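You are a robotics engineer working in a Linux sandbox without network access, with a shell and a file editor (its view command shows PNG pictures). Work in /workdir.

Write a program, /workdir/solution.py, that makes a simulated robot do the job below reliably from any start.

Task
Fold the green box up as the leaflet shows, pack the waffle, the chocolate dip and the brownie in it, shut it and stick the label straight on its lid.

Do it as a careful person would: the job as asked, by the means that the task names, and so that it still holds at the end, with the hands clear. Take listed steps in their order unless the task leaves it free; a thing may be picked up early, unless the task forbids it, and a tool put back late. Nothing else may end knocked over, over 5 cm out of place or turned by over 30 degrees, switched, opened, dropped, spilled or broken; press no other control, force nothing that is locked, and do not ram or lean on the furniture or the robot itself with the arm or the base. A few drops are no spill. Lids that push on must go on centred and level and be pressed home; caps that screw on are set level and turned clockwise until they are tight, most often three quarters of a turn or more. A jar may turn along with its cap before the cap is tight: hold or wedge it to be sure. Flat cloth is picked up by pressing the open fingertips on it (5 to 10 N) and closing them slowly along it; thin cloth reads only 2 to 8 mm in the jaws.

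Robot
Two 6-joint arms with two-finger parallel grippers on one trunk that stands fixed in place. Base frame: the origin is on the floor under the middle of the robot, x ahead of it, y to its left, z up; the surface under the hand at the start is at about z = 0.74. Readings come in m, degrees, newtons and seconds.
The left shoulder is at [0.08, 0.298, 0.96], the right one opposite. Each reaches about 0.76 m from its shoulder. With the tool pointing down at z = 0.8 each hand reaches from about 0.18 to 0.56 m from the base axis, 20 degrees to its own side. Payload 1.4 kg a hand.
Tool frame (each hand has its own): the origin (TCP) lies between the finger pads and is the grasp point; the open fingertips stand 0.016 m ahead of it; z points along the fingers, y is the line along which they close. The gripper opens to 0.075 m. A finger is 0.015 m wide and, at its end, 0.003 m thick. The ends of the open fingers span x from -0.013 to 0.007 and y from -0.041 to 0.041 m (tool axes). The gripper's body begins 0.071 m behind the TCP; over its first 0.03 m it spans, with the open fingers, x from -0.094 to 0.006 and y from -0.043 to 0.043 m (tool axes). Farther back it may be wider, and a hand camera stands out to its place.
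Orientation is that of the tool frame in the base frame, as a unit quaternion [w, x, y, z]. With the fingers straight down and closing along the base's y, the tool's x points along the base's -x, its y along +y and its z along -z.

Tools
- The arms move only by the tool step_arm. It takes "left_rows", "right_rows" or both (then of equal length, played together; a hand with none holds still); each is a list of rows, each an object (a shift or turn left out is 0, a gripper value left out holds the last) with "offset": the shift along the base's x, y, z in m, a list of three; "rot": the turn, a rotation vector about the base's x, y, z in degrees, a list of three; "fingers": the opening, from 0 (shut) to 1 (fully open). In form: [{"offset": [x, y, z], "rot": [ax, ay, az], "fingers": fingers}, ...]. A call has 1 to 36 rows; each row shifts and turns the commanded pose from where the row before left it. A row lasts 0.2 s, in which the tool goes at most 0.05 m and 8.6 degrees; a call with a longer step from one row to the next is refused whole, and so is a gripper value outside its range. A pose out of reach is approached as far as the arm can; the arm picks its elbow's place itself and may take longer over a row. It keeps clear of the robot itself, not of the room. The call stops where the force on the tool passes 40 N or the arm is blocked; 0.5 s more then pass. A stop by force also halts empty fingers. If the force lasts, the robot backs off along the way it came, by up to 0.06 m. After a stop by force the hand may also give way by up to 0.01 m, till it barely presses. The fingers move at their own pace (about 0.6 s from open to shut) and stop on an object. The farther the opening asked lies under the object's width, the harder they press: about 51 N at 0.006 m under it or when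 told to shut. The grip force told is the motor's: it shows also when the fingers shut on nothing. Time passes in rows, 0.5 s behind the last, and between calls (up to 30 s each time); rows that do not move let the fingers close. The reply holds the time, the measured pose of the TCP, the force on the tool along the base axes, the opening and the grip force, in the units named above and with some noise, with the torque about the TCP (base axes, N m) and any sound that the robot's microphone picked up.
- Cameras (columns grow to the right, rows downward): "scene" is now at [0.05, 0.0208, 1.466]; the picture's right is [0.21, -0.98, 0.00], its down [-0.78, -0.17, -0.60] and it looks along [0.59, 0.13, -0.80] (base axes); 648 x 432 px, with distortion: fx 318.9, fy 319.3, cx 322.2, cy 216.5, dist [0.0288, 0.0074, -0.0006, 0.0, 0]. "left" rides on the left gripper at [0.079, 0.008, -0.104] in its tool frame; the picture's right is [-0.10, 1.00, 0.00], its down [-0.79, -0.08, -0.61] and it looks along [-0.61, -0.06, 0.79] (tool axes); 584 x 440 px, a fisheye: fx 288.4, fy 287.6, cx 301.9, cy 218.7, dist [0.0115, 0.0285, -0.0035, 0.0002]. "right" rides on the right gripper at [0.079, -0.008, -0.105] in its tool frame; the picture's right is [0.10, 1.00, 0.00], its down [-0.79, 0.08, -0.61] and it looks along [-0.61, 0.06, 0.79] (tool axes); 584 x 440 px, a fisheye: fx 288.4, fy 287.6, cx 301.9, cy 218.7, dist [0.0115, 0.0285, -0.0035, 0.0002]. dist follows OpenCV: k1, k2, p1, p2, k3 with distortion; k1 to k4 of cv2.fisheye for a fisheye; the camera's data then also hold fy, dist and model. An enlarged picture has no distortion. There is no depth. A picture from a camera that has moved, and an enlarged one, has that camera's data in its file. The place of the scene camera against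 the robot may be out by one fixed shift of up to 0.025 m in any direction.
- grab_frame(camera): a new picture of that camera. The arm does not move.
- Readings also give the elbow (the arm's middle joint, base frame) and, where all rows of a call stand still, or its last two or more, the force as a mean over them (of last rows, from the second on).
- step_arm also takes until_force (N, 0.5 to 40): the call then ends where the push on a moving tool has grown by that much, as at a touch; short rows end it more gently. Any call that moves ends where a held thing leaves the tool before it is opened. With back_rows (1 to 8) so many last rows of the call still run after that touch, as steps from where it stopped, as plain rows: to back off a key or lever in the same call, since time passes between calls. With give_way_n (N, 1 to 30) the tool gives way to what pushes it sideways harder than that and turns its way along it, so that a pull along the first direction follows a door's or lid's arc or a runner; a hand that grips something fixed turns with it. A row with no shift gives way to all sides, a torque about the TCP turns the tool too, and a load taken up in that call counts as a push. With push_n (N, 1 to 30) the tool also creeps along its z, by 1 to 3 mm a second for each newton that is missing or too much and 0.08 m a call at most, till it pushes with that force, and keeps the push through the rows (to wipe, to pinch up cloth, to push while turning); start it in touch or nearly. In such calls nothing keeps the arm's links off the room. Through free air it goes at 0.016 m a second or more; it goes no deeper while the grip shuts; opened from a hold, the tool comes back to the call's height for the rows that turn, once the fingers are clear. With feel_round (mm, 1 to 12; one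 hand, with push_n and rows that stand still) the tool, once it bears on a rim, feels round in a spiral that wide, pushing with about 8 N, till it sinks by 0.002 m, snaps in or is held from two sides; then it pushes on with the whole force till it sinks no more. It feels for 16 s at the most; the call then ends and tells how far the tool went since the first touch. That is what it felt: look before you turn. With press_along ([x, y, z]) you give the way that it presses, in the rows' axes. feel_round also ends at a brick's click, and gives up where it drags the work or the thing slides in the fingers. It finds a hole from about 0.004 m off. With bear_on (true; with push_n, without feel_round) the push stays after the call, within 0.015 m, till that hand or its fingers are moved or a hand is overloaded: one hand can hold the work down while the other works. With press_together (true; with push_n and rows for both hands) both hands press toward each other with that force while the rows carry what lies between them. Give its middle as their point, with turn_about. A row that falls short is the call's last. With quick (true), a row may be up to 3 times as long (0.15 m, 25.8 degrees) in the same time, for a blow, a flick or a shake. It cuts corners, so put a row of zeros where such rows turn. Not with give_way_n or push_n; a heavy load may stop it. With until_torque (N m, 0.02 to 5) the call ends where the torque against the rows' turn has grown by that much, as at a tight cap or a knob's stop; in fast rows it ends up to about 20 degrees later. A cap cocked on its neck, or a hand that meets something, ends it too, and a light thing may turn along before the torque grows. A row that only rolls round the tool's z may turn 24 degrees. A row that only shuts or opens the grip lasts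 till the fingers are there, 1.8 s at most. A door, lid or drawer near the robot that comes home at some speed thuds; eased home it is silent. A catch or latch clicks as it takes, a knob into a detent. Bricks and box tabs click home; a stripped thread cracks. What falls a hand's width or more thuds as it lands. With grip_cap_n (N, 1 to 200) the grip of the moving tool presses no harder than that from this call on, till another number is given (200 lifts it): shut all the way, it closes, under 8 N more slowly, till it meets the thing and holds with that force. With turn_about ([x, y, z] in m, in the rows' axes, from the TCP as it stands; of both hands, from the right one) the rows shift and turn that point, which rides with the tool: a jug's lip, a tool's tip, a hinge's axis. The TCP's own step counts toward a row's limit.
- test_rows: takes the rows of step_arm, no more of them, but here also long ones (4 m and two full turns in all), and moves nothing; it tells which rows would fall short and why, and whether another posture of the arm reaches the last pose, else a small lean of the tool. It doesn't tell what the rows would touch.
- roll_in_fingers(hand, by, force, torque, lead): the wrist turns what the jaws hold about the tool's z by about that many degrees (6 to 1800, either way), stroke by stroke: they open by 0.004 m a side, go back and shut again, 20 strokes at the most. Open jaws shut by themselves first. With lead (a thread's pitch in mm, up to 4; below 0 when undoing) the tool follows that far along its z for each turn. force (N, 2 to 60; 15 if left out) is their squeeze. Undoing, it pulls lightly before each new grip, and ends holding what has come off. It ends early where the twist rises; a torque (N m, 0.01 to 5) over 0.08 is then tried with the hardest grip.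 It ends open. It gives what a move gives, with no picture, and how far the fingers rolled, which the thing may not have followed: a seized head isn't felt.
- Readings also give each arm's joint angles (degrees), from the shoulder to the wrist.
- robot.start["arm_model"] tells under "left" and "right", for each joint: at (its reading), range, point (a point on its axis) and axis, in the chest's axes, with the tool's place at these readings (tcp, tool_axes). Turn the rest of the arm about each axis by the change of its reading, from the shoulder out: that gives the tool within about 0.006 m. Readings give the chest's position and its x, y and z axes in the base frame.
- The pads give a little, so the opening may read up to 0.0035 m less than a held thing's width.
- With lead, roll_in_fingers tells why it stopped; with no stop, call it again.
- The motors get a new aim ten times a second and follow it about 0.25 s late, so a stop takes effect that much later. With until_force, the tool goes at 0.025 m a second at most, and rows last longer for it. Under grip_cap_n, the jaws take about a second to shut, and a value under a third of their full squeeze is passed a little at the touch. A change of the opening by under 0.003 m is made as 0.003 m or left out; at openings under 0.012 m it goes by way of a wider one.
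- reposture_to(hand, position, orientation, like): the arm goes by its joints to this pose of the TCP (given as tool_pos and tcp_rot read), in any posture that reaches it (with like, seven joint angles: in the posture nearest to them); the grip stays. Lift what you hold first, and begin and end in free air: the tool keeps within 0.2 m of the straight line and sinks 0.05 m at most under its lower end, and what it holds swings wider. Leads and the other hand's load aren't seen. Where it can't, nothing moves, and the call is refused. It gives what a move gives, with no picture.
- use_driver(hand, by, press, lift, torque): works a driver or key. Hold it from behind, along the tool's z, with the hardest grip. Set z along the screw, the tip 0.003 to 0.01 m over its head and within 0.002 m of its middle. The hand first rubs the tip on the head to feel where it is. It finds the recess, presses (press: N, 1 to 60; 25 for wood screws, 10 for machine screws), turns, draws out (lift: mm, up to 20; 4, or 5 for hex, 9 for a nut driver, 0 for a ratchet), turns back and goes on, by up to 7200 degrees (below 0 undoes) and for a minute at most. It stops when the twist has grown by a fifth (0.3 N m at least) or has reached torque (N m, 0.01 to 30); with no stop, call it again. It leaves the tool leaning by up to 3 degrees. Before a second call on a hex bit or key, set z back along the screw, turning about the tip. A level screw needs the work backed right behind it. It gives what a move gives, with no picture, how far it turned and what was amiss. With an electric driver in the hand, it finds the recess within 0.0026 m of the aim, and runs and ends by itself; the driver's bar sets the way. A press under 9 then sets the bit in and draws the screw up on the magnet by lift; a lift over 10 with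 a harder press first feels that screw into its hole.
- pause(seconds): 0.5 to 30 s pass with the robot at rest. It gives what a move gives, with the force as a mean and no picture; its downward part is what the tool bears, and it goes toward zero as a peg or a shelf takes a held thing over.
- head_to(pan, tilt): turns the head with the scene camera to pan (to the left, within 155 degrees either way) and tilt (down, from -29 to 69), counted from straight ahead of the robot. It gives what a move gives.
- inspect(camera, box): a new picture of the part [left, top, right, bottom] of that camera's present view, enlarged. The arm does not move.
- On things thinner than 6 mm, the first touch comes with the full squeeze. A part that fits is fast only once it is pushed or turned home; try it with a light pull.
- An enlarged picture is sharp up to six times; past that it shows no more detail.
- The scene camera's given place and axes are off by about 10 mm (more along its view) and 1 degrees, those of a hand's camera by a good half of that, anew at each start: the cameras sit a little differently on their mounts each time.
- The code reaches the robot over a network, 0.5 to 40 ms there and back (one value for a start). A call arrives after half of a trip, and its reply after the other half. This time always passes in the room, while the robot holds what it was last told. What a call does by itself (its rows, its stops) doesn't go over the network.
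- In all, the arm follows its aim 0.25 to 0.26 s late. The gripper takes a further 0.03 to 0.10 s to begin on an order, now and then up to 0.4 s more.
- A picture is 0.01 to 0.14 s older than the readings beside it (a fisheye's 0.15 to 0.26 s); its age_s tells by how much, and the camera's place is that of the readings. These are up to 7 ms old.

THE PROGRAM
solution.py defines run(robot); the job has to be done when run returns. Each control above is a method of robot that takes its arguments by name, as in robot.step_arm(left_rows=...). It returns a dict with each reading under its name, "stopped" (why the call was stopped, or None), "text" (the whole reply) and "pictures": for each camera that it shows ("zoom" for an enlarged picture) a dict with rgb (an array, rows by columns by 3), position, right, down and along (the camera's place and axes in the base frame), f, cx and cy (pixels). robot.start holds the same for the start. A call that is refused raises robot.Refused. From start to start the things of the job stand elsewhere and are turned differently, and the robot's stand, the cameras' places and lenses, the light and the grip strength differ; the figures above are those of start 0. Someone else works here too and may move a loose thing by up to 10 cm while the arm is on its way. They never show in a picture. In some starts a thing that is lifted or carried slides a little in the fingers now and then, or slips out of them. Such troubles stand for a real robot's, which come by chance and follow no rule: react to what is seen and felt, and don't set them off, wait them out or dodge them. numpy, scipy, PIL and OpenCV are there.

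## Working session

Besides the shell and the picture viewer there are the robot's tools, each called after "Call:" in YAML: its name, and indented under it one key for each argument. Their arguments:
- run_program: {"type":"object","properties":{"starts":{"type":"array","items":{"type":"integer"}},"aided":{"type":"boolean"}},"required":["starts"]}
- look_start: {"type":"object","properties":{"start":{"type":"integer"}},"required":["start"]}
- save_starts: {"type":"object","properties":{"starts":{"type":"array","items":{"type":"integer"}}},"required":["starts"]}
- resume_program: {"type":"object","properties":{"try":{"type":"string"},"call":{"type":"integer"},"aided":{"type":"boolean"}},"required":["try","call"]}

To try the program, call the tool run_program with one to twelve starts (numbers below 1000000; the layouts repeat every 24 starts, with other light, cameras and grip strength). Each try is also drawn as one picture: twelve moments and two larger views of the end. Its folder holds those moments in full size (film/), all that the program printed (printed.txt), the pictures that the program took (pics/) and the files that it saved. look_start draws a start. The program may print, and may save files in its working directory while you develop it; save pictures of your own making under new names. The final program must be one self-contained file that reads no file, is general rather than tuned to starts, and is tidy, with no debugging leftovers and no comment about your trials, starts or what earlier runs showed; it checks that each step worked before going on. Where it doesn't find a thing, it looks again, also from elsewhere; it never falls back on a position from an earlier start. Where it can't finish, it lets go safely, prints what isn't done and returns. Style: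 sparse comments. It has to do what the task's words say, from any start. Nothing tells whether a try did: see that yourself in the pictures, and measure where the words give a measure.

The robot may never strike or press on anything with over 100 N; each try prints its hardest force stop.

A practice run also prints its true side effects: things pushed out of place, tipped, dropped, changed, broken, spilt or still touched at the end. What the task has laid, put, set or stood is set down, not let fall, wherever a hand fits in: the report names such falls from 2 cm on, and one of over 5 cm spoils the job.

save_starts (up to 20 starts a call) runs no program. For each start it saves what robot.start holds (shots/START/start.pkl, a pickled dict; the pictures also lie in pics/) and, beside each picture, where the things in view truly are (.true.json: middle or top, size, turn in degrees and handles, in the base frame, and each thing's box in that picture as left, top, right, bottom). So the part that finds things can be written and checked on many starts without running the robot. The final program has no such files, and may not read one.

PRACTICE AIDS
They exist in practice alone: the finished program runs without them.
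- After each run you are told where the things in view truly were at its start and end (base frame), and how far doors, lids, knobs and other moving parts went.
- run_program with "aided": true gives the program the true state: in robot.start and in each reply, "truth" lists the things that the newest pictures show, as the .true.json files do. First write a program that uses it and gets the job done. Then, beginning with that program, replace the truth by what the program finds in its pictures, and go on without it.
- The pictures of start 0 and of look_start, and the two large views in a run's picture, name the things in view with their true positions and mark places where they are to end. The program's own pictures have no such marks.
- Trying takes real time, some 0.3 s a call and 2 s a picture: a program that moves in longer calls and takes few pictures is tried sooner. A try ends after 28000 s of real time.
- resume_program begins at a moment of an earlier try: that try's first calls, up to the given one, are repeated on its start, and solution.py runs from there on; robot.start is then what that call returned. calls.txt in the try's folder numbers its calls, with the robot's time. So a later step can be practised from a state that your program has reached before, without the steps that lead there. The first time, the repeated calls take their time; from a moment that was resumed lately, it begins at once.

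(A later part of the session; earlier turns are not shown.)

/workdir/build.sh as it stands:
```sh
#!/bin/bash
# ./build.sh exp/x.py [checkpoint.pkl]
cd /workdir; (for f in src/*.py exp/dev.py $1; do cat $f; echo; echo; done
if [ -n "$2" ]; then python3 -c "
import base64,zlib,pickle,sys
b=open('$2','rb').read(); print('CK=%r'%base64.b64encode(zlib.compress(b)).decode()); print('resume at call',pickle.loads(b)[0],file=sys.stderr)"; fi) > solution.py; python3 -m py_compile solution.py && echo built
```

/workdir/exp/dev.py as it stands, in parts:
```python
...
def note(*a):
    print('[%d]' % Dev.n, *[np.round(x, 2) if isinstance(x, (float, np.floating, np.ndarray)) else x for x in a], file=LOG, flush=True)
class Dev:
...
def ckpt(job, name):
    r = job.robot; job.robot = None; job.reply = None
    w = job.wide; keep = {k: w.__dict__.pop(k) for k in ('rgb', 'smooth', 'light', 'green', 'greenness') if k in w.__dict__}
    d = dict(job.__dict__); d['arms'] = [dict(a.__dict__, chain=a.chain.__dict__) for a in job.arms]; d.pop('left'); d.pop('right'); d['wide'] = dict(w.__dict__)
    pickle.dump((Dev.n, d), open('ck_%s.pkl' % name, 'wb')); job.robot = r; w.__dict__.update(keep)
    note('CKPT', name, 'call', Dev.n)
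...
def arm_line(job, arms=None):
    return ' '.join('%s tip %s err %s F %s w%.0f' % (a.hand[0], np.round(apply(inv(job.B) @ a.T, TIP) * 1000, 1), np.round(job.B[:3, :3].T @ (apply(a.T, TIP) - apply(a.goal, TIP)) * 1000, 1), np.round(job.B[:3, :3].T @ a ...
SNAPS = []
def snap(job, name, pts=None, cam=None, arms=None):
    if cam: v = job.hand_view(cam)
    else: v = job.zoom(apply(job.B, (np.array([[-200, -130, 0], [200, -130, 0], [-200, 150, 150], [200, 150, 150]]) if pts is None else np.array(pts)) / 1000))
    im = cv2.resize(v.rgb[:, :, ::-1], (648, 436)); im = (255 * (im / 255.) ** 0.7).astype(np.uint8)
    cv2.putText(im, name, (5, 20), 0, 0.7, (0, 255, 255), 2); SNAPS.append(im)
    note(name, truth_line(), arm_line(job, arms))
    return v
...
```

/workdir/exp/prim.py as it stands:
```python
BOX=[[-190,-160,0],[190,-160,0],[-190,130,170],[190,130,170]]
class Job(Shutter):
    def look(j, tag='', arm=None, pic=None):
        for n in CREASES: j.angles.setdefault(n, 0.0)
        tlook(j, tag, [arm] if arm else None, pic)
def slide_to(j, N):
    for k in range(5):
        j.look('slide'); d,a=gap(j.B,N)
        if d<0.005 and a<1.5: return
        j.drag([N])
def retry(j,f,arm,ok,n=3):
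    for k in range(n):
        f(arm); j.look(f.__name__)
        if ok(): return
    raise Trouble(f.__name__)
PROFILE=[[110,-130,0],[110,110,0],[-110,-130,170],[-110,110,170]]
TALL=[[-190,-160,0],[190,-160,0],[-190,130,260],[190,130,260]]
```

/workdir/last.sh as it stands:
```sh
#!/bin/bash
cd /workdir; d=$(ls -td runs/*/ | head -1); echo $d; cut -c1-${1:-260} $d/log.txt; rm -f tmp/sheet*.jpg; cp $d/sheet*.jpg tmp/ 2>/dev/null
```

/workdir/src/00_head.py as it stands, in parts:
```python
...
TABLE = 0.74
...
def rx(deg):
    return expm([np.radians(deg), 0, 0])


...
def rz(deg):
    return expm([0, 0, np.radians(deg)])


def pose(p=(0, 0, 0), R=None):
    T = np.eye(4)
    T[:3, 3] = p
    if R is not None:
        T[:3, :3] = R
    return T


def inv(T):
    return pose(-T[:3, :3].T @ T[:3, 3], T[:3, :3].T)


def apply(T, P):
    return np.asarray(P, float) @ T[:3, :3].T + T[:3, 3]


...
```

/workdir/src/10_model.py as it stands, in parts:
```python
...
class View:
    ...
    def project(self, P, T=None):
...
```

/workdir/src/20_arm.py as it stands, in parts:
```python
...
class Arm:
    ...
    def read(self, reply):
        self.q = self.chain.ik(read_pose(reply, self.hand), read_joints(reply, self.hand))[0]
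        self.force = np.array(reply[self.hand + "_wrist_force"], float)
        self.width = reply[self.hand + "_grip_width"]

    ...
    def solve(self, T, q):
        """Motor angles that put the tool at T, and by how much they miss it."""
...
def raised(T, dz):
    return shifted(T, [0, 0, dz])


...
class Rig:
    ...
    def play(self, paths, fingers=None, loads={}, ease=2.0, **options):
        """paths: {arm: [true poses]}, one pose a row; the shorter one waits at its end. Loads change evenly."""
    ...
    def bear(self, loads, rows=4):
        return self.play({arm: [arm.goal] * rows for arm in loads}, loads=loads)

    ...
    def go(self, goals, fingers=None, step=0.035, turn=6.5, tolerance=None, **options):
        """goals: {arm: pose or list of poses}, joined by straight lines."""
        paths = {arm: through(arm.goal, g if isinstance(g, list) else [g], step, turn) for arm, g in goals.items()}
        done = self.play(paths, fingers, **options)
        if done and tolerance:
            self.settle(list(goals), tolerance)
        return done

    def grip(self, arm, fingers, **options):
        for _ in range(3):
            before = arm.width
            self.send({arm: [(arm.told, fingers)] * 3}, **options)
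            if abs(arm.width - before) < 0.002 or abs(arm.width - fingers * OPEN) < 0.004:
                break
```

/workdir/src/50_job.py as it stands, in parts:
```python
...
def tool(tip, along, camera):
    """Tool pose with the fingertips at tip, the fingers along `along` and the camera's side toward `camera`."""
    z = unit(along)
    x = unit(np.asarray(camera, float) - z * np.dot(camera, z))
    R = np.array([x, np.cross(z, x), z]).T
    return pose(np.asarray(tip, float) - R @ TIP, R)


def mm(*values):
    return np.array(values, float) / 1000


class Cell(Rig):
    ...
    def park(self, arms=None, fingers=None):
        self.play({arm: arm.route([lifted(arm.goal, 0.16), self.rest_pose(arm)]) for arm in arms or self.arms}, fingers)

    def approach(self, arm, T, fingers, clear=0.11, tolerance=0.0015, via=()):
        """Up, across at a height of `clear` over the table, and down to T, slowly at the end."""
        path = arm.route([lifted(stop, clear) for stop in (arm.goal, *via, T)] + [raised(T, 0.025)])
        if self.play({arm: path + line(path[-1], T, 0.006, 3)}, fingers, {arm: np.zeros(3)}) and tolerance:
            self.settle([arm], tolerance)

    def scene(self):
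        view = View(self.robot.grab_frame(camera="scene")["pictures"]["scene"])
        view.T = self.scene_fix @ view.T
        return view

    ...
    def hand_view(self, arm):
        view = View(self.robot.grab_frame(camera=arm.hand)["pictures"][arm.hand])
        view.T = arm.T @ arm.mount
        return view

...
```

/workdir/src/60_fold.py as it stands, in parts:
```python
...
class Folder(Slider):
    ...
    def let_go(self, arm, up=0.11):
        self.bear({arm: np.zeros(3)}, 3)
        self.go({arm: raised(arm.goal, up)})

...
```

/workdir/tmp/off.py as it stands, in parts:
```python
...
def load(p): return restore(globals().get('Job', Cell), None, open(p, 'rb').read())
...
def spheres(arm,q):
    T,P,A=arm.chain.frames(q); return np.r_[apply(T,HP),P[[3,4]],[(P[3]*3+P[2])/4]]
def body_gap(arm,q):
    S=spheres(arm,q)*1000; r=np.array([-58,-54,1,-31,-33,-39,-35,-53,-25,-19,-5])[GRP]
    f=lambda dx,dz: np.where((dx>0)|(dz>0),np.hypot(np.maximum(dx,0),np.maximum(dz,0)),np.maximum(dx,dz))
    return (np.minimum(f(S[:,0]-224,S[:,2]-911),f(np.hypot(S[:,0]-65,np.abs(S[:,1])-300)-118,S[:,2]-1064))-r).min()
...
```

View /workdir/tmp/sheet0.jpg

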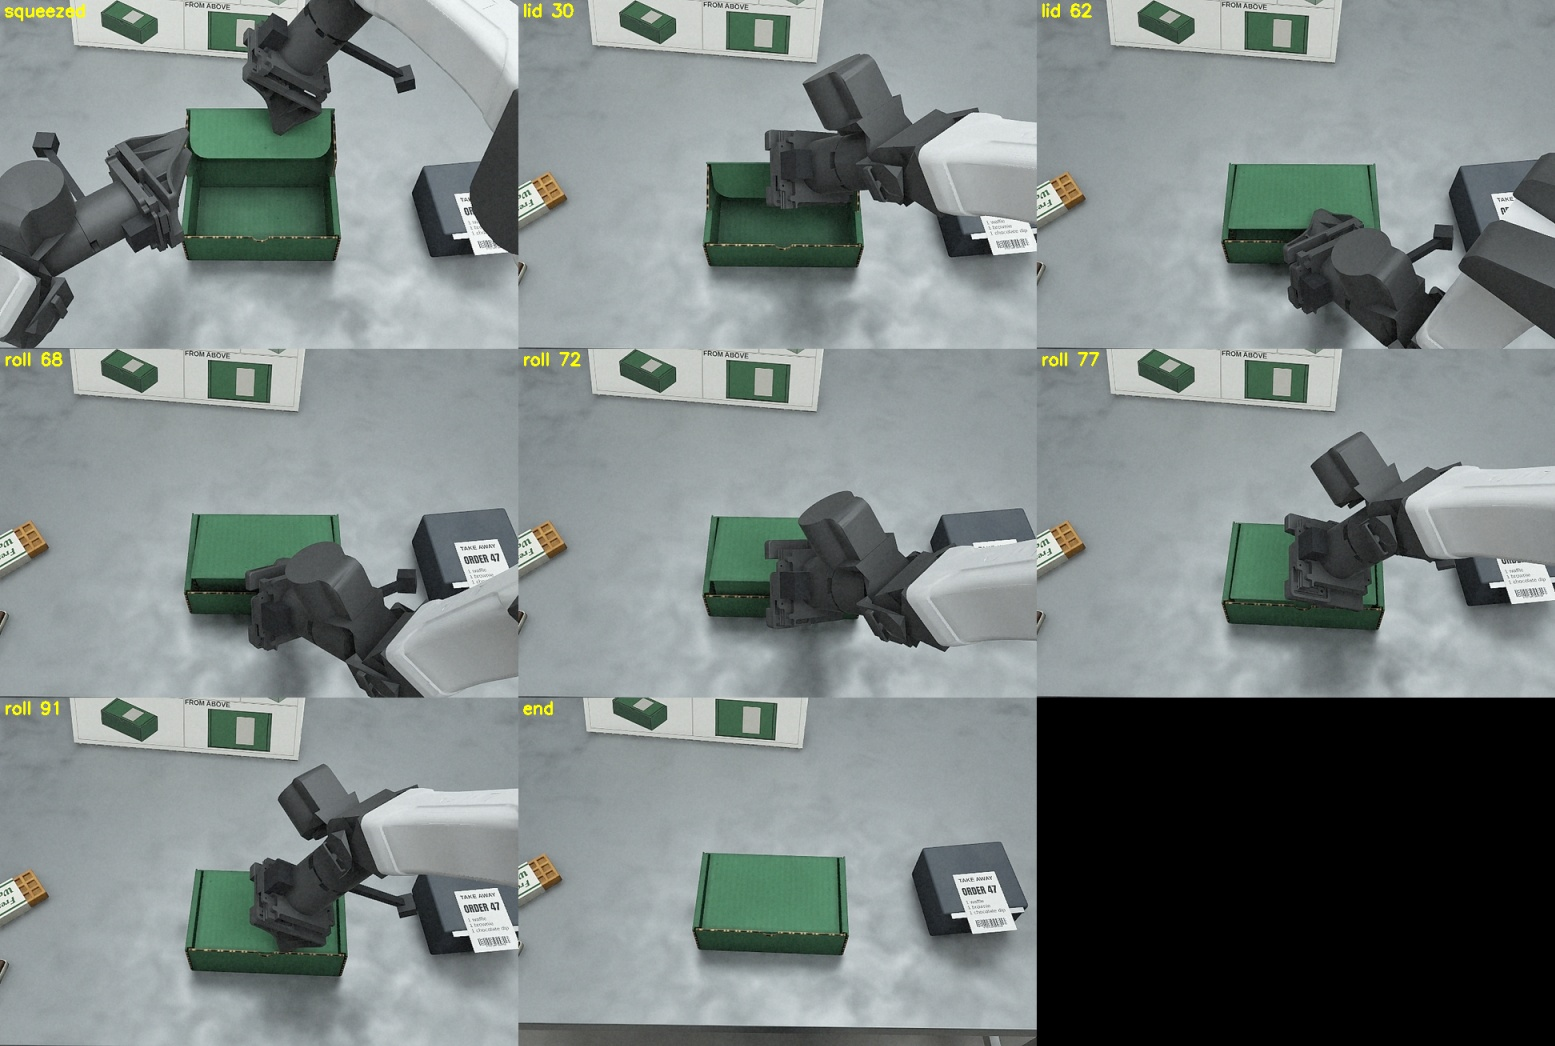

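```bash
cd /workdir && python3 - <<'E'
import json,glob
for s in range(24):
    t=json.load(open(glob.glob('shots/%d/pics/*scene.true.json'%s)[0])) if glob.glob('shots/%d/pics/*scene.true.json'%s) else json.load(open(glob.glob('shots/%d/*scene*.true.json'%s)[0]))
    t=t if isinstance(t,list) else t.get('things',t)
    d={x['name']:x for x in t}
    if s==0: print(d.get('label')); print(d.get('label feeder')); print([k for k in d if not k.startswith('green')])
    print(s,[(d[k]['centre'][:2],d[k]['yaw']) if k in d else None for k in ('label','label feeder')])
E
cat > exp/k1.py <<'E'
def experiment(j):
    L,R=j.arms; j.look()
    t=Dev.truth['label']; F=pose(t['centre'],rz(t['yaw'])); note(t)
    pts=apply(inv(j.B),apply(F,mm([-80,-80,-75],[80,-80,-75],[-80,110,0],[80,110,0])))*1000
    snap(j,'feeder',pts)
    for tip,along,cam in (((60,-75,20),(-1,0.1,-0.45),(0,0,1)),((0,-85,25),(0,0.7,-1),(0,-1,0))):
        T=F@tool(mm(*tip),along,cam)
        try:
            j.approach(R,T,1.0,clear=0.15); snap(j,'hand',cam=R)
            v=j.hand_view(R); p=v.project(apply(F,mm([-35,-50,-10],[35,-50,-10],[-35,45,0],[35,45,0])))
            r=j.robot.inspect(camera='right',box=[int(x) for x in (*np.maximum(p.min(0)-15,0),*np.minimum(p.max(0)+15,v.size-1))])
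            SNAPS.append(cv2.resize(np.asarray(r['pictures']['zoom']['rgb'])[:,:,::-1],(648,436)))
        except Trouble as e: note(e)
    j.park()
E
./build.sh "exp/prim.py exp/k1.py" runs/062_start0/ck_lowered.pkl
```

```text
{'name': 'label', 'centre': [0.402, -0.283, 0.815], 'size': [0.06, 0.09, 0.0], 'yaw': -84.0, 'tilt': 0, 'foot_top_z': [0.814, 0.816], 'box': [492, 286, 534, 332]}
{'name': 'label feeder', 'centre': [0.439, -0.279, 0.777], 'size': [0.12, 0.118, 0.075], 'yaw': -84.0, 'tilt': 0, 'foot_top_z': [0.74, 0.815], 'box': [462, 263, 544, 327]}
['waffle', 'chocolate dip', 'brownie', 'label', 'label feeder']
0 [([0.402, -0.283], -84.0), ([0.439, -0.279], -84.0)]
1 [([0.467, -0.302], -122.0), ([0.499, -0.322], -122.0)]
2 [([0.387, -0.423], -121.0), ([0.42, -0.442], -121.0)]
3 [([0.316, -0.376], -101.0), None]
4 [([0.491, -0.455], -99.0), ([0.528, -0.461], -99.0)]
5 [([0.521, -0.252], -119.0), None]
6 [([0.31, -0.199], -95.0), ([0.348, -0.202], -95.0)]
7 [([0.537, -0.223], -90.0), None]
8 [([0.363, -0.458], -65.0), None]
9 [([0.546, -0.444], -97.0), None]
10 [([0.292, -0.34], -125.0), ([0.323, -0.362], -125.0)]
11 [([0.438, -0.421], -57.0), None]
12 [([0.6, -0.385], -108.0), None]
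13 [([0.44, -0.296], -92.0), None]
14 [([0.413, -0.37], -90.0), ([0.451, -0.37], -90.0)]
15 [([0.388, -0.398], -96.0), ([0.425, -0.402], -96.0)]
16 [([0.313, -0.264], -103.0), ([0.35, -0.273], -103.0)]
17 [([0.484, -0.41], -121.0), None]
18 [([0.479, -0.347], -115.0), None]
19 [([0.522, -0.446], -98.0), None]
20 [([0.425, -0.359], -114.0), None]
21 [([0.632, -0.367], -75.0), None]
22 [([0.341, -0.365], -90.0), ([0.379, -0.365], -90.0)]
23 [([0.384, -0.311], -74.0), ([0.421, -0.3], -74.0)]
builtresume at call 399
```

Call:
resume_program:
  try: "062_start0"
  call: 399
  aided: true

```text
start 0: the program ran to its end; ended at 618 s after 14 calls; force stops 0; side effects: none; picture: runs/063_start0/film.png
truly, at the start (base frame, m): green box middle [0.432, 0.085, 0.741], turned -76.0 degrees; waffle middle [0.457, 0.403, 0.749], turned 129.0 degrees; green box inside top [0.435, 0.086, 0.743], turned -76.0 degrees; chocolate dip middle [0.32, 0.573, 0.748], turned -28.0 degrees; brownie middle [0.336, 0.398, 0.748], turned 170.0 degrees; label middle [0.402, -0.283, 0.815], turned -84.0 degrees; label feeder middle [0.439, -0.279, 0.777], turned -84.0 degrees; green box left inner wall middle [0.379, 0.29, 0.741], turned to 0.0 degrees (shut 90.0, open 0.0); green box left front ear middle [0.309, 0.185, 0.741], turned to -0.0 degrees (shut 90.0, open 0.0); green box left wall top middle [0.388, 0.255, 0.741], turned to 0.0 degrees (shut 90.0, open 0.0); green box left outer wall middle [0.397, 0.219, 0.741], turned to 0.0 degrees (shut 90.0, open 0.0); green box left back ear middle [0.491, 0.233, 0.741], turned to 0.0 degrees (shut 90.0, open 0.0); green box front wall middle [0.339, 0.062, 0.741], turned to 0.0 degrees (shut 90.0, open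 0.0); green box right inner wall middle [0.485, -0.119, 0.741], turned to 0.0 degrees (shut 90.0, open 0.0); green box back wall middle [0.524, 0.109, 0.741], turned to -0.0 degrees (shut 90.0, open 0.0); green box right front ear middle [0.372, -0.062, 0.741], turned to -0.0 degrees (shut 90.0, open 0.0)
truly, at the end (base frame, m): green box middle [0.417, 0.007, 0.741], turned -92.0 degrees; waffle middle [0.457, 0.403, 0.749], turned 129.0 degrees; green box inside top [0.421, 0.007, 0.743], turned -92.0 degrees; chocolate dip middle [0.32, 0.573, 0.748], turned -28.0 degrees; brownie middle [0.336, 0.398, 0.748], turned 170.0 degrees; label middle [0.402, -0.283, 0.815], turned -84.0 degrees; label feeder middle [0.439, -0.279, 0.777], turned -84.0 degrees; green box left wall top middle [0.42, 0.108, 0.81], turned to 79.7 degrees (shut 90.0, open 0.0)
truly, parts that move: green box left inner wall turns from 90 (shut) to 0 (open) degrees: 0 at the start, 0 to 99.8 on the way, 99.8 at the end; green box left front ear turns from 90 (shut) to 0 (open) degrees: -0 at the start, -0 to -0 on the way, -0 at the end; green box left wall top turns from 90 (shut) to 0 (open) degrees: 0 at the start, 0 to 79.7 on the way, 79.7 at the end; green box left outer wall turns from 90 (shut) to 0 (open) degrees: 0 at the start, 0 to 89.7 on the way, 89.7 at the end; green box left back ear turns from 90 (shut) to 0 (open) degrees: 0 at the start, 0 to 0 on the way, 0 at the end; green box front wall turns from 90 (shut) to 0 (open) degrees: 0 at the start, 0 to 89.9 on the way, 89.7 at the end; green box right inner wall turns from 90 (shut) to 0 (open) degrees: 0 at the start, 0 to 98.7 on the way, 98.6 at the end; green box back wall turns from 90 (shut) to 0 (open) degrees: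 -0 at the start, -0 to 91.1 on the way, 90.7 at the end
```

```bash
cd /workdir && ./last.sh 300
```

```text
runs/063_start0/
[400]  box [0.417, 0.007, 0.741] -92 tilt 0 | tL=80 
[400] {'name': 'label', 'centre': [0.402, -0.283, 0.815], 'size': [0.06, 0.09, 0.0], 'yaw': -84.0, 'tilt': 0, 'foot_top_z': [0.814, 0.816]}
[401] feeder box [0.417, 0.007, 0.741] -92 tilt 0 | tL=80 l tip [-456.1 -177.8  234.8] err [-1.9  6.6  2.2] F [-0. -0. -1.] w30 r tip [ 485.6 -158.6  231. ] err [ 0.5  0.5 -1.2] F [-2. -1. -1.] w30
[405] hand box [0.417, 0.007, 0.741] -92 tilt 0 | F=90 B=91 lid=92 tuck=88 feR=90 oR=90 tR=81 iR=99 wR=89 l tip [-456.2 -177.7  235. ] err [-2.   6.7  2.4] F [-0.  1. -1.] w30 r tip [362.6 -68.8  93.5] err [-0.4  0.3  0.1] F [ 0. -1. -1.] w75
[410] hand box [0.417, 0.007, 0.741] -92 tilt 0 | F=90 B=91 lid=92 tuck=88 feR=90 oR=90 tR=81 iR=99 wR=89 l tip [-456.4 -177.4  235.1] err [-2.1  7.   2.5] F [-1.  1. -1.] w30 r tip [304.9 -86.3  99.1] err [0.  0.7 0.7] F [1. 1. 0.] w75
[413] CKPT end call 413
```

View /workdir/tmp/sheet0.jpg

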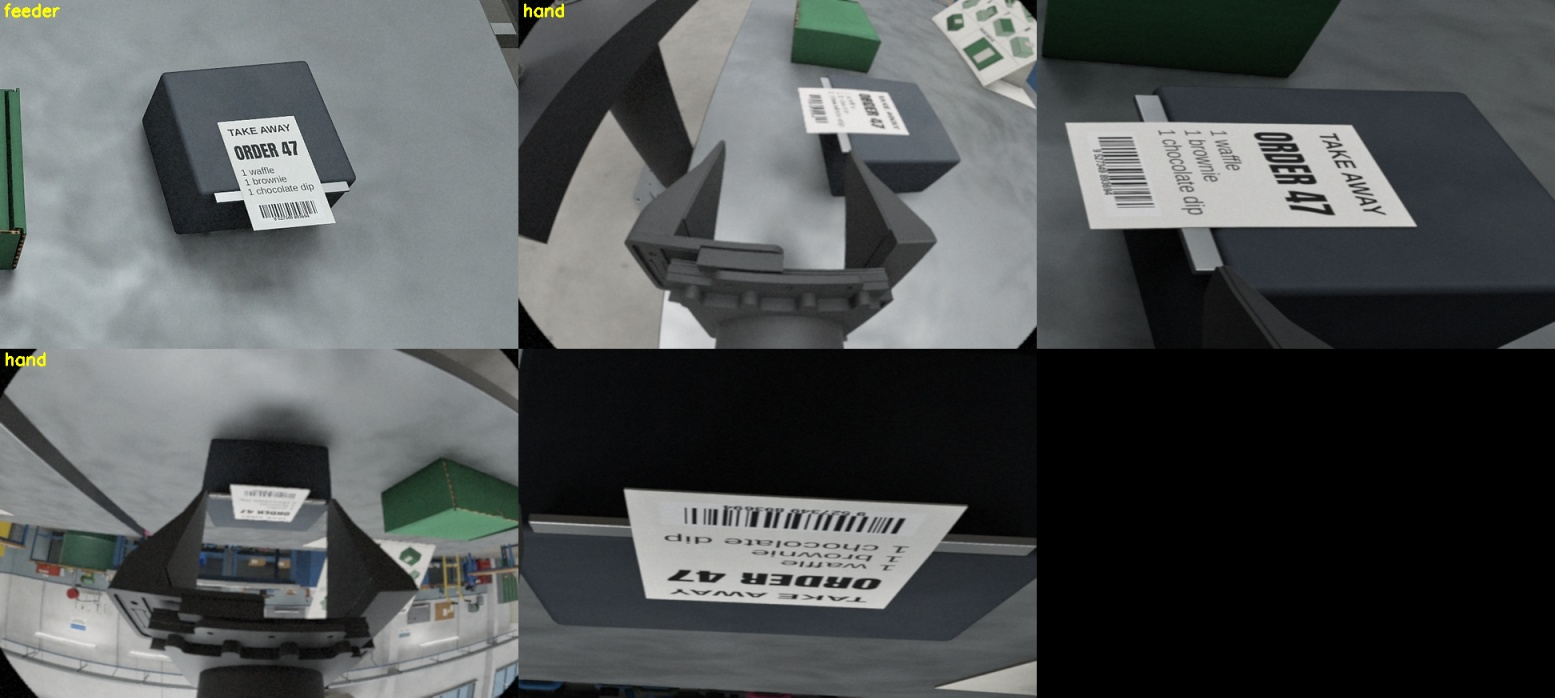

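```bash
cd /workdir && cat tmp/off.py; cat exp/m1.py | head -45; python3 - <<'E'
import pickle,numpy as np
s=pickle.load(open('/workdir/shots/0/start.pkl','rb'))
m=s['arm_model']['right']
for k in m: print(k,np.round(m[k],3).tolist())
E
```

```text
# offline helpers: exec(open('tmp/off.py').read())
import glob, pickle, os, sys
os.chdir('/workdir/tmp')
for f in sorted(glob.glob('/workdir/src/*.py')) + ['/workdir/exp/dev.py', '/workdir/exp/prim.py']: exec(open(f).read())
os.chdir('/workdir')
def load(p): return restore(globals().get('Job', Cell), None, open(p, 'rb').read())
def boxpts(x0, x1, y0, y1, z0, z1, d=8):
    g = np.stack(np.meshgrid(*[np.linspace(a, b, max(2, int((b - a) / d) + 1)) for a, b in ((x0, x1), (y0, y1), (z0, z1))]), -1).reshape(-1, 3)
    return g[np.any((g == g.min(0)) | (g == g.max(0)), 1)]
def hand_parts(h):
    parts = {}
    for s, n in ((-1, 'f-'), (1, 'f+')):
        P = []
        for z in np.arange(16, -72, -3.0):
            b = 16 - z; x0 = -1 - b * 0.9; t = 3 + 0.25 * b
            for x in np.linspace(x0, 7, int((7 - x0) / 4) + 2):
                P += [(x, s * h, z), (x, s * min(h + t, max(43, h + 3.5)), z)]
        parts[n] = np.array(P)
    parts['body'] = np.r_[boxpts(-94, 6, -43, 43, -101, -71), boxpts(-78, -8, -35, 35, -200, -101)]
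    parts['cam'] = np.r_[boxpts(66, 94, -22, 22, -120, -92, 6), np.linspace([0, 0, -135], [75, 0, -112], 14)]
    return {k: v / 1000 for k, v in parts.items()}
def seg_dist(P, a, b):
    t = np.clip((P - a) @ (b - a) / max((b - a) @ (b - a), 1e-12), 0, 1); return np.linalg.norm(P - a - t[:, None] * (b - a), axis=1)
def panel_dist(P, T, outline):
    Q = apply(inv(T), P); z = np.abs(Q[:, 2] + CARD / 2)
    e = np.min([seg_dist(Q[:, :2], a[:2], b[:2]) for a, b in zip(outline, np.roll(outline, -1, 0))], 0)
    return np.hypot(z, np.where(inside(outline, Q), 0, e)) - CARD / 2
def clearance(T, h, B, angles, limit=12, skip=()):
    out = []; poses = panel_poses(B, angles)
    for n, P in hand_parts(h).items():
        P = apply(T, P); d = (P[:, 2].min() - TABLE) * 1000
        if d < limit: out.append('%s/table %.0f' % (n, d))
        for k, (_, _, _, o) in PANELS.items():
            if k in skip or apply(poses[k], o)[:, 2].max() < TABLE + 0.004: continue
            d = panel_dist(P, poses[k], o).min() * 1000
            if d < limit: out.append('%s/%s %.0f' % (n, k, d))
    return ', '.join(out)
def reach(arm, T, q=None):
    q, miss = arm.solve(T, arm.aim if q is None else q)
    m = np.degrees(np.minimum(q - arm.chain.low, arm.chain.high - q))
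    return q, ('OK ' if miss < 0.001 else 'MISS%.0f ' % (miss * 1000)) + 'j%d:%.0f' % (m[3:].argmin() + 4, m[3:].min())
def draw(B, angles, hands, size=300, scale=0.75, centre=(0, 20, 90)):
    ims = []
    for ax in (np.array([[1, 0, 0], [0, 0, -1]]), np.array([[0, 1, 0], [0, 0, -1]]), np.array([[1, 0, 0], [0, -1, 0]])):
        im = np.full((size, int(size * 1.4), 3), 255, np.uint8)
        px = lambda P: np.round((apply(inv(B), P) * 1000 - centre) @ ax.T * scale + [size * 0.7, size / 2]).astype(np.int32)
        for k, T in panel_poses(B, angles).items(): cv2.polylines(im, [px(apply(T, PANELS[k][3]))], True, (0, 140, 0))
        for c, (T, h) in zip(((200, 0, 0), (0, 0, 200)), hands):
            for n, P in hand_parts(h).items(): cv2.polylines(im, [cv2.convexHull(px(apply(T, P)))], True, c)
        ims.append(im)
    return np.hstack(ims)
HP=np.array([(0,0,0),(3,38,12),(3,-38,12),(-45,0,-86),(-85,35,-86),(-85,-35,-86),(0,35,-86),(0,-35,-86),(79,0,-104),(-44,0,-140),(40,0,-120)])/1000
GRP=np.array([0,1,1,2,3,3,4,4,5,6,7,8,9,10])
def spheres(arm,q):
    T,P,A=arm.chain.frames(q); return np.r_[apply(T,HP),P[[3,4]],[(P[3]*3+P[2])/4]]
def body_gap(arm,q):
    S=spheres(arm,q)*1000; r=np.array([-58,-54,1,-31,-33,-39,-35,-53,-25,-19,-5])[GRP]
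    f=lambda dx,dz: np.where((dx>0)|(dz>0),np.hypot(np.maximum(dx,0),np.maximum(dz,0)),np.maximum(dx,dz))
    return (np.minimum(f(S[:,0]-224,S[:,2]-911),f(np.hypot(S[:,0]-65,np.abs(S[:,1])-300)-118,S[:,2]-1064))-r).min()
def arms_gap(L,ql,R,qr):
    r=np.array([17,5,15,16,8,14,31,10,34,46,51])[GRP]
    return (np.linalg.norm(spheres(L,ql)[:,None]-spheres(R,qr)[None],axis=-1)*1000-r[:,None]-r[None]).min()
def reach(arm, T, q=None):
    q, miss = arm.solve(T, arm.aim if q is None else q)
    m = np.degrees(np.minimum(q - arm.chain.low, arm.chain.high - q)); b = body_gap(arm, q)
    return q, ('OK ' if miss < 0.001 else 'MISS%.0f ' % (miss * 1000)) + 'j%d:%.0f' % (m[1:].argmin() + 2, m[1:].min()) + (' BODY%.0f' % b if b < 40 else '')
def overhang(T,h,P,normal):
    "how far the finger (z<65) sticks out along `normal` (box frame) beyond its tip"
    Q=apply(inv(P)@T,np.r_[hand_parts(h)['f-'],hand_parts(h)['f+']])*1000; d=Q@normal
    return d[(Q[:,2]>45)&(Q[:,2]<63)].max()-d[Q[:,2]<Q[:,2].min()+6].max()
def rows_to(A, poses):
    rows=[]
    for T in poses:
        rows.append({'offset':(T[:3,3]-A[:3,3]).tolist(),'rot':np.degrees(logm(T[:3,:3]@A[:3,:3].T)).tolist()}); A=T
    return rows
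def experiment(j):
    L,R=j.arms; rng=np.random.default_rng(0); data=[]; t0=time.time()
    def rand_R(side):
        a=rng.uniform(0,2*np.pi); t=rng.uniform(0,75)
        return expm(np.radians(t)*np.array([np.cos(a),np.sin(a),0]))@rz(rng.uniform(-120,120))@DOWN
    def feasible(arm,poses):
        q=arm.aim; n=0; qs=[]
        for T in poses:
            q,m=arm.chain.ik(T,q,0.03)
            if m>0.001: break
            qs.append(q)
        return qs
    while len(data)<350:
        arm=L; Rm=rand_R(-1)
        A=pose([0.42,rng.uniform(-0.1,0.45),rng.uniform(0.74,0.9)],Rm)
        pre=line(arm.told,A,0.08,15); scan=[shifted(A,[-0.01*i,0,0]) for i in range(1,31)]
        qs=feasible(arm,pre+scan)
        if len(qs)<len(pre)+5: continue
        poses=[A]+scan[:len(qs)-len(pre)]
        r=j.robot.test_rows(left_rows=rows_to(arm.told,poses))
        data.append(('body',poses,qs[len(pre)-1:],r['text']))
    note('t',time.time()-t0)
    while len(data)<800:
        z=lambda: rng.uniform(0.745,0.87)
        sl=lambda s: expm(np.radians([rng.uniform(-20,55)*s,rng.uniform(-50,15),0]))@rz(rng.uniform(-115,115))@DOWN
        x=rng.uniform(0.33,0.48); y=rng.uniform(-0.08,0.08)
        A=pose([x+rng.uniform(-.07,.07),y+0.17,z()],sl(-1)); C=pose([x+rng.uniform(-.07,.07),y-0.17,z()],sl(1))
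        sa=[shifted(A,[0,-0.006*i,0]) for i in range(1,35)]; sc=[shifted(C,[0,0.006*i,0]) for i in range(1,35)]
        pa,pc=line(L.told,A,0.08,15),line(R.told,C,0.08,15)
        qa,qc=feasible(L,pa+sa)[len(pa)-1:],feasible(R,pc+sc)[len(pc)-1:]
        n=min(len(qa),len(qc))
        if n<20: continue
        r=j.robot.test_rows(left_rows=rows_to(L.told,([A]+sa)[:n]),right_rows=rows_to(R.told,([C]+sc)[:n]))
        data.append(('arms',(([A]+sa)[:n],([C]+sc)[:n]),(qa[:n],qc[:n]),r['text']))
    note('t',time.time()-t0)
    pickle.dump(data,open('map.pkl','wb'))
    for d in data[:6]+data[350:356]: note(d[3])
at [-11.33, 7.91, 0.0, 103.26, 69.69, 90.58, -10.64]
range [[-148.0, 173.0], [-88.0, 118.0], [0.0, 0.0], [2.0, 175.0], [-88.0, 88.0], [2.0, 178.0], [-118.0, 118.0]]
point [[0.06, -0.3, -0.041], [0.08, -0.304, 0.0], [0.08, -0.304, 0.0], [0.115, -0.311, 0.262], [0.36, -0.36, 0.229], [0.398, -0.368, 0.154], [0.359, -0.36, 0.12]]
axis [[0.0, 0.0, 1.0], [0.196, 0.98, 0.0], [0.0, 0.0, 0.0], [0.196, 0.98, 0.0], [0.196, 0.98, 0.0], [-0.98, 0.196, 0.015], [-0.017, -0.007, -1.0]]Traceback (most recent call last):
  File "<stdin>", line 4, in <module>
    return _wrapfunc(a, 'round', decimals=decimals, out=out)
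    return _wrapit(obj, method, *args, **kwds)
    result = getattr(arr, method)(*args, **kwds)
numpy._core._exceptions._UFuncOutputCastingError: Cannot cast ufunc 'multiply' output from dtype('float64') to dtype('bool') with casting rule 'same_kind'
```

```bash
cd /workdir && cat > tmp/lab.py <<'E'
exec(open('/workdir/tmp/off.py').read())
import json
j=load('runs/062_start0/ck_lowered.pkl'); L,R=j.arms
def truth(s):
    t=json.load(open(glob.glob('shots/%d/**/*scene.true.json'%s,recursive=True)[0])); t=t if isinstance(t,list) else t.get('things',t)
    return {x['name']:x for x in t}
def pinch(F,a,b,c):
    z=rx(-a)@np.array([-np.sin(np.radians(b)),np.cos(np.radians(b)),0]); y=rx(-a)@[0,0,1.0]
    return F@tool(mm(0,-30,0),z,c*np.cross(y,z))
def score(arm,T):
    best=-99
    x,y,_=T[:3,3]-0.15*T[:3,2]-arm.chain.points[0]
    for q5 in (0.6,1.57,2.5):
      for r in (-1.4,1.4):
        q,m=arm.solve(T,np.r_[np.arctan2(y,x),0.7,1.5,0,q5,r])
        if m<0.001:
            mg=np.degrees(np.minimum(q-arm.chain.low,arm.chain.high-q)); mg[2]-=25; mg[4]-=12
            best=max(best,min(mg.min(),body_gap(arm,q)-10,(spheres(arm,q)[:,2].min()-TABLE)*1000-35))
    return best
if __name__=='__main__':
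  for s in (0,1,2,3,6,7,8,9,10,11,12,16,21,22,23):
    t=truth(s)['label']; F=pose(t['centre'],rz(t['yaw'])); o=''
    for a in (0,20,35,50):
        o+=' | a%d '%a
        for c in (1,-1):
            o+=''.join('.' if (v:=score(R,pinch(F,a,b,c)))<3 else '#' for b in range(-90,91,15))+' '
    print('%2d'%s,o)
E
python3 tmp/lab.py
```

```text
 0  | a0 ............. .............  | a20 ............. ...#.........  | a35 .........#... ...#.........  | a50 ........##... ...##........ 
 1  | a0 ............. .............  | a20 ............. ....###......  | a35 ............. ...####......  | a50 ............. ...#####..... 
 2  | a0 ............. .............  | a20 ............. ....#........  | a35 ............. ...##........  | a50 .........#... ...###....... 
 3  | a0 ............. .............  | a20 ............. .............  | a35 ............. .............  | a50 .........#... ...#......... 
 6  | a0 ............. .............  | a20 ............. .............  | a35 ............. ...#.........  | a50 ............. ...##........ 
 7  | a0 ............. .............  | a20 ....##.###... ....#######..  | a35 ....######... ..#########..  | a50 ....######... ..#########.. 
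 8  | a0 ............. .............  | a20 ............. .............  | a35 .....####.... .............  | a50 .....####.... ............. 
 9  | a0 ............. .............  | a20 ..########... ...######....  | a35 ..########... ...######....  | a50 ..########... ...######.... 
10  | a0 ............. .............  | a20 ............. .............  | a35 ............. ...##........  | a50 ............. ...##........ 
11  | a0 ............. .............  | a20 .......#..... .............  | a35 .....####.... .............  | a50 ....#####.... ............. 
12  | a0 ..........#.. ....#........  | a20 ....######... ...########..  | a35 ....######... ...########..  | a50 ....######... ...########.. 
16  | a0 ............. .............  | a20 ............. .............  | a35 ............. ...##........  | a50 ............. ...##........ 
21  | a0 .#.....##.... .##..........  | a20 .########.... ..######.....  | a35 .########.... ...#####.....  | a50 .#######..... ..#####...... 
22  | a0 ............. .............  | a20 ............. .............  | a35 ........##... .............  | a50 ........##... ............. 
23  | a0 ............. .............  | a20 ............. .............  | a35 ........##... .............  | a50 .......###... ............. 
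```

```bash
cd /workdir && cat > exp/k1.py <<'E'
def pinch(F,a,b,c,p):
    z=rx(-a)@np.array([-np.sin(np.radians(b)),np.cos(np.radians(b)),0]); y=rx(-a)@[0,0,1.0]
    return F@tool(mm(*p),z,c*np.cross(y,z))
def hz(j,arm,tag,pts):
    v=j.hand_view(arm); p=v.project(pts); c=(p.min(0)+p.max(0))/2; h=max((p.max(0)-p.min(0))[1]/2,(p.max(0)-p.min(0))[0]/3)+12
    r=j.robot.inspect(camera=arm.hand,box=[int(x) for x in (*np.maximum(c-[1.5*h,h],0),*np.minimum(c+[1.5*h,h],v.size-1))])
    im=cv2.resize(np.asarray(r['pictures']['zoom']['rgb'])[:,:,::-1],(648,436)); im=(255*(im/255.)**0.7).astype(np.uint8); cv2.putText(im,tag,(5,20),0,0.7,(0,255,255),2); SNAPS.append(im)
    t=Dev.truth.get('label',{}); note(tag,[t.get(k) for k in ('centre','yaw','tilt','foot_top_z','size')],arm_line(j,[arm]))
def experiment(j):
    L,R=j.arms; j.look()
    t=Dev.truth['label']; F=j.toff@pose(t['centre'],rz(t['yaw']))
    C=mm([-30,-45,0],[30,-45,0],[-30,45,0],[30,45,0])
    T=pinch(F,40,45,1,(8,-33,2))
    j.approach(R,T@pose(mm(0,0,-35)),0.35,clear=0.12); j.go({R:T},step=0.006,tolerance=0.001); hz(j,R,'at',apply(F,C))
    j.grip(R,0.0,grip_cap_n=20); hz(j,R,'pinched',apply(F,C)); ckpt(j,'pinched')
    for k,p in enumerate(((8,-31,12),(8,-26,25),(8,-18,45),(8,-10,75))):
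        j.go({R:pinch(F,40,45,1,p)},step=0.005); hz(j,R,'up%d'%k,apply(F,np.r_[C,mm(p)]))
    pts=apply(inv(j.B),apply(F,mm([-80,-80,-20],[80,-80,-20],[-80,110,80],[80,110,80])))*1000
    snap(j,'scene',pts)
E
./build.sh "exp/prim.py exp/k1.py" runs/062_start0/ck_lowered.pkl
```

```text
builtresume at call 399
```

Call:
resume_program:
  try: "062_start0"
  call: 399
  aided: true

```text
start 0: the program ran to its end; ended at 622 s after 26 calls; force stops 0; side effects: waffle label is still touched; picture: runs/064_start0/film.png
truly, at the start (base frame, m): green box middle [0.432, 0.085, 0.741], turned -76.0 degrees; waffle middle [0.457, 0.403, 0.749], turned 129.0 degrees; green box inside top [0.435, 0.086, 0.743], turned -76.0 degrees; chocolate dip middle [0.32, 0.573, 0.748], turned -28.0 degrees; brownie middle [0.336, 0.398, 0.748], turned 170.0 degrees; label middle [0.402, -0.283, 0.815], turned -84.0 degrees; label feeder middle [0.439, -0.279, 0.777], turned -84.0 degrees; green box left inner wall middle [0.379, 0.29, 0.741], turned to 0.0 degrees (shut 90.0, open 0.0); green box left front ear middle [0.309, 0.185, 0.741], turned to -0.0 degrees (shut 90.0, open 0.0); green box left wall top middle [0.388, 0.255, 0.741], turned to 0.0 degrees (shut 90.0, open 0.0); green box left outer wall middle [0.397, 0.219, 0.741], turned to 0.0 degrees (shut 90.0, open 0.0); green box left back ear middle [0.491, 0.233, 0.741], turned to 0.0 degrees (shut 90.0, open 0.0); green box front wall middle [0.339, 0.062, 0.741], turned to 0.0 degrees (shut 90.0, open 0.0); green box right inner wall middle [0.485, -0.119, 0.741], turned to 0.0 degrees (shut 90.0, open 0.0); green box back wall middle [0.524, 0.109, 0.741], turned to -0.0 degrees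 (shut 90.0, open 0.0); green box right front ear middle [0.372, -0.062, 0.741], turned to -0.0 degrees (shut 90.0, open 0.0)
truly, at the end (base frame, m): waffle middle [0.457, 0.403, 0.749], turned 129.0 degrees; chocolate dip middle [0.32, 0.573, 0.748], turned -28.0 degrees; brownie middle [0.336, 0.398, 0.748], turned 170.0 degrees; label middle [0.417, -0.281, 0.876], turned -85.0 degrees; label feeder middle [0.44, -0.278, 0.777], turned -84.0 degrees; green box right wall top middle [0.414, -0.093, 0.81], turned to 80.7 degrees (shut 90.0, open 0.0); green box right outer wall middle [0.414, -0.096, 0.776], turned to 89.7 degrees (shut 90.0, open 0.0); green box right front ear middle [0.38, -0.092, 0.774], turned to 89.6 degrees (shut 90.0, open 0.0); green box right inner wall middle [0.414, -0.089, 0.777], turned to 98.6 degrees (shut 90.0, open 0.0); green box right lid wing middle [0.416, -0.085, 0.782], turned to 89.2 degrees (shut 90.0, open 0.0); green box lid middle [0.418, 0.007, 0.807], turned to 91.5 degrees (shut 90.0, open 0.0); green box tuck flap middle [0.359, 0.009, 0.774], turned to 88.1 degrees (shut 90.0, open 0.0); green box front wall middle [0.356, 0.009, 0.775], turned to 89.7 degrees (shut 90.0, open 0.0); green box back wall middle [0.478, 0.006, 0.776], turned to 90.7 degrees (shut 90.0, open 0.0); green box left wall top middle [0.42, 0.108, 0.81], turned to 79.7 degrees (shut 90.0, open 0.0); green box left inner wall middle [0.42, 0.104, 0.777], turned to 99.6 degrees (shut 90.0, open 0.0)
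truly, parts that move: green box left inner wall turns from 90 (shut) to 0 (open) degrees: 0 at the start, 0 to 99.6 on the way, 99.6 at the end; green box left front ear turns from 90 (shut) to 0 (open) degrees: -0 at the start, -0 to -0 on the way, -0 at the end; green box left wall top turns from 90 (shut) to 0 (open) degrees: 0 at the start, 0 to 79.7 on the way, 79.7 at the end; green box left outer wall turns from 90 (shut) to 0 (open) degrees: 0 at the start, 0 to 89.7 on the way, 89.7 at the end; green box left back ear turns from 90 (shut) to 0 (open) degrees: 0 at the start, 0 to 0 on the way, 0 at the end; green box front wall turns from 90 (shut) to 0 (open) degrees: 0 at the start, 0 to 89.7 on the way, 89.7 at the end; green box right inner wall turns from 90 (shut) to 0 (open) degrees: 0 at the start, 0 to 98.6 on the way, 98.6 at the end; green box back wall turns from 90 (shut) to 0 (open) degrees: -0 at the start, -0 to 90.7 on the way, 90.7 at the end
```

```bash
cd /workdir && ./last.sh 220
```

```text
runs/064_start0/
[400]   
[409] at [[0.402, -0.283, 0.815], -84.0, 0, [0.815, 0.816], [0.06, 0.09, 0.0]] r tip [302.3 -37.1  75.2] err [-0.6 -0.7 -0.2] F [-0. -2. -2.] w27
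[412] pinched [[0.405, -0.282, 0.825], -84.0, 0, [0.815, 0.835], [0.06, 0.09, 0.0]] r tip [303.1 -33.8  80.7] err [0.2 2.6 5.3] F [ 2. -3.  0.] w0
[412] CKPT pinched call 412
[415] up0 [[0.406, -0.282, 0.828], -84.0, 14, [0.815, 0.842], [0.06, 0.09, 0.0]] r tip [302.6 -33.2  87.3] err [0.  1.3 1.9] F [ 1. -1. -2.] w0
[418] up1 [[0.411, -0.283, 0.835], -85.0, 25, [0.815, 0.855], [0.06, 0.09, 0.0]] r tip [303.2 -26.1 100.7] err [1.3 3.4 2.3] F [ 0. -1. -1.] w0
[421] up2 [[0.411, -0.281, 0.846], -85.0, 44, [0.815, 0.876], [0.06, 0.09, 0.0]] r tip [300.9 -18.8 121.3] err [0.1 2.8 2.9] F [ 0. -1. -3.] w0
[424] up3 [[0.417, -0.281, 0.876], -85.0, 45, [0.845, 0.907], [0.06, 0.09, 0.0]] r tip [300.  -11.4 151.5] err [0.3 2.3 3.1] F [ 1. -1. -1.] w0
[425] scene  l tip [-456.4 -177.2  235.8] err [-2.1  7.2  3.2] F [-1.  1. -0.] w30 r tip [300.  -11.4 151.5] err [0.3 2.3 3.1] F [ 1. -1. -1.] w0
[425] CKPT end call 425
```

View /workdir/tmp/sheet0.jpg

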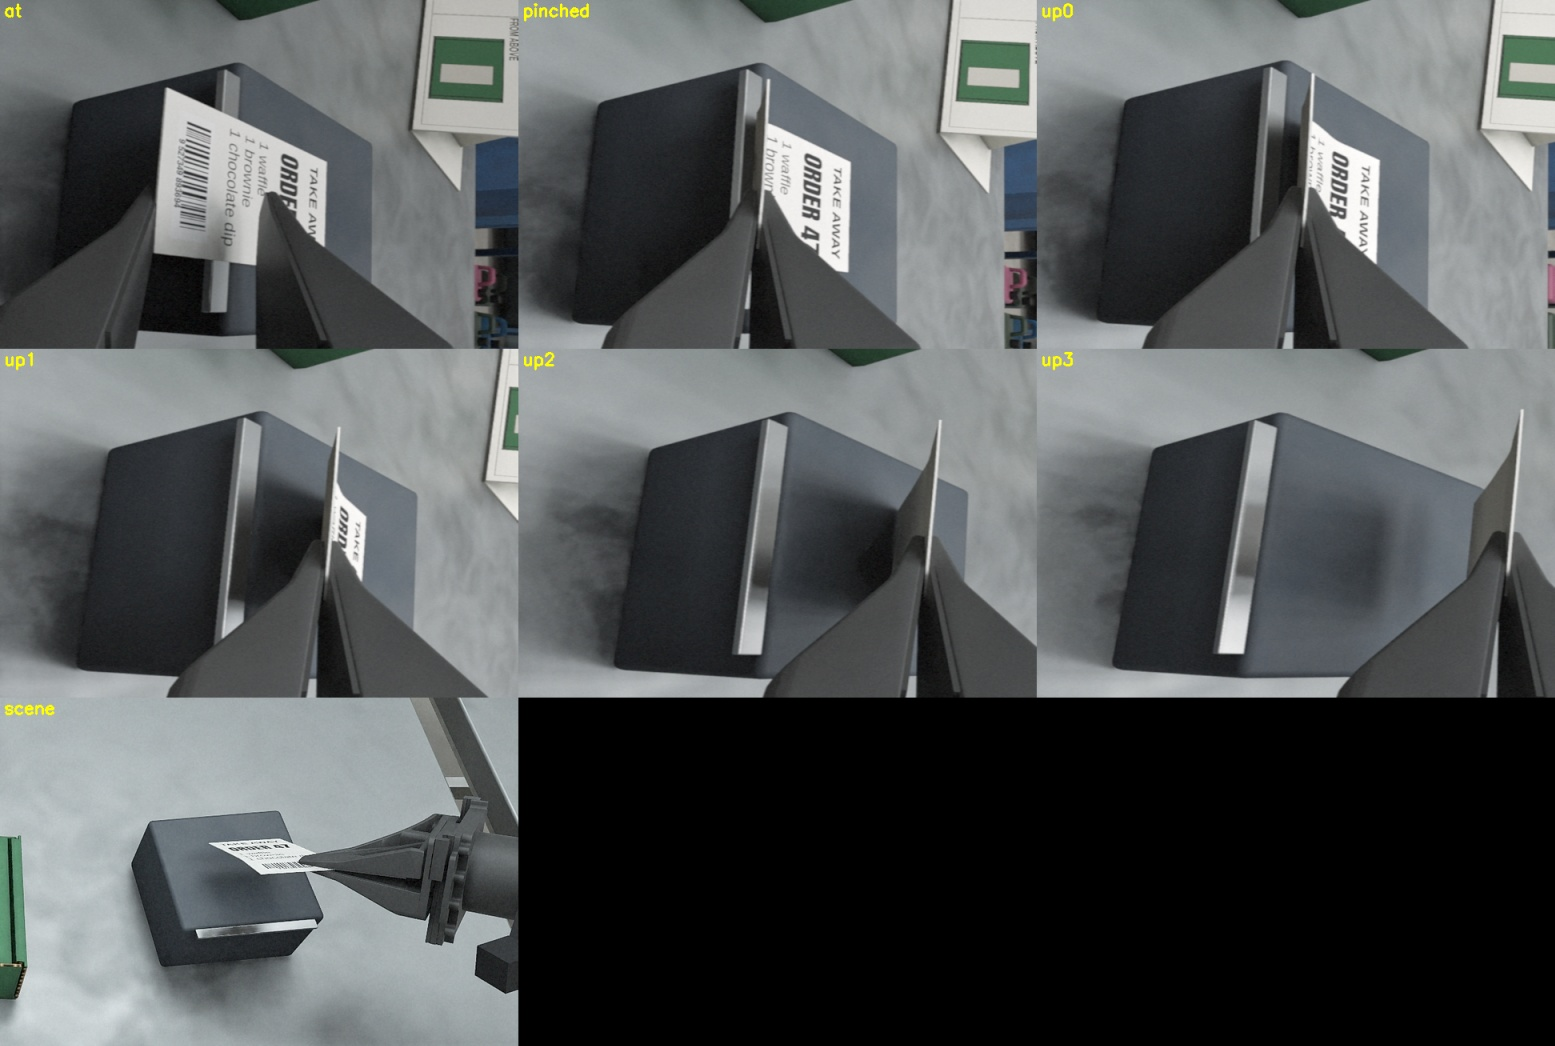

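```bash
cd /workdir && python3 - <<'E'
s=open('exp/k1.py').read()
s=s[:s.index('def experiment')]+'''def experiment(j):
    L,R=j.arms
    F=j.B@pose(mm(20,0,68)); C=mm([-30,-45,0],[30,-45,0],[-30,45,0],[30,45,0])
    P=lambda *p: pinch(F,40,45,1,p)
    j.go({R:[raised(R.goal,0.01),P(8,-12,80)]},tolerance=0.001); hz(j,R,'over',apply(F,C))
    for k,p in enumerate(((8,-12,56),(8,-19,44),(8,-26,27),(8,-31,12),(8,-32,7))):
        j.go({R:P(*p)},step=0.004,tolerance=0.001)
        if k in (2,4): hz(j,R,'down%d'%k,apply(F,np.r_[C,mm(p)]))
        else: j.hand_view(R); note(k,Dev.truth['label'],arm_line(j,[R]))
    ckpt(j,'laid')
    j.hand_view(R); note(Dev.truth.get('green box'))
    press=lambda u,v,z=0: F@tool(mm(u,v,z),(0.7,0,-1),(0,-1,0))
    j.approach(L,press(0,12,7),0.0,clear=0.13); j.go({L:press(0,12)},step=0.003); j.bear({L:[0,0,-7]})
    hz(j,R,'press',apply(F,C))
    j.play({R:[P(8,-31,10)]*3},0.13,grip_cap_n=200); hz(j,R,'open',apply(F,C))
    j.go({R:P(8,-43,14)},step=0.003); hz(j,R,'back',apply(F,C))
    j.go({R:P(8,-65,25)},step=0.004); hz(j,R,'back2',apply(F,C))
    j.let_go(L,0.06); j.park(); snap(j,'end',[[-110,-70,0],[110,-70,0],[-110,70,80],[110,70,80]]); note(Dev.truth['label'],Dev.truth.get('green box'))
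'''
open('exp/k2.py','w').write(s)
E
./build.sh "exp/prim.py exp/k2.py" runs/064_start0/ck_end.pkl
```

```text
builtresume at call 425
```

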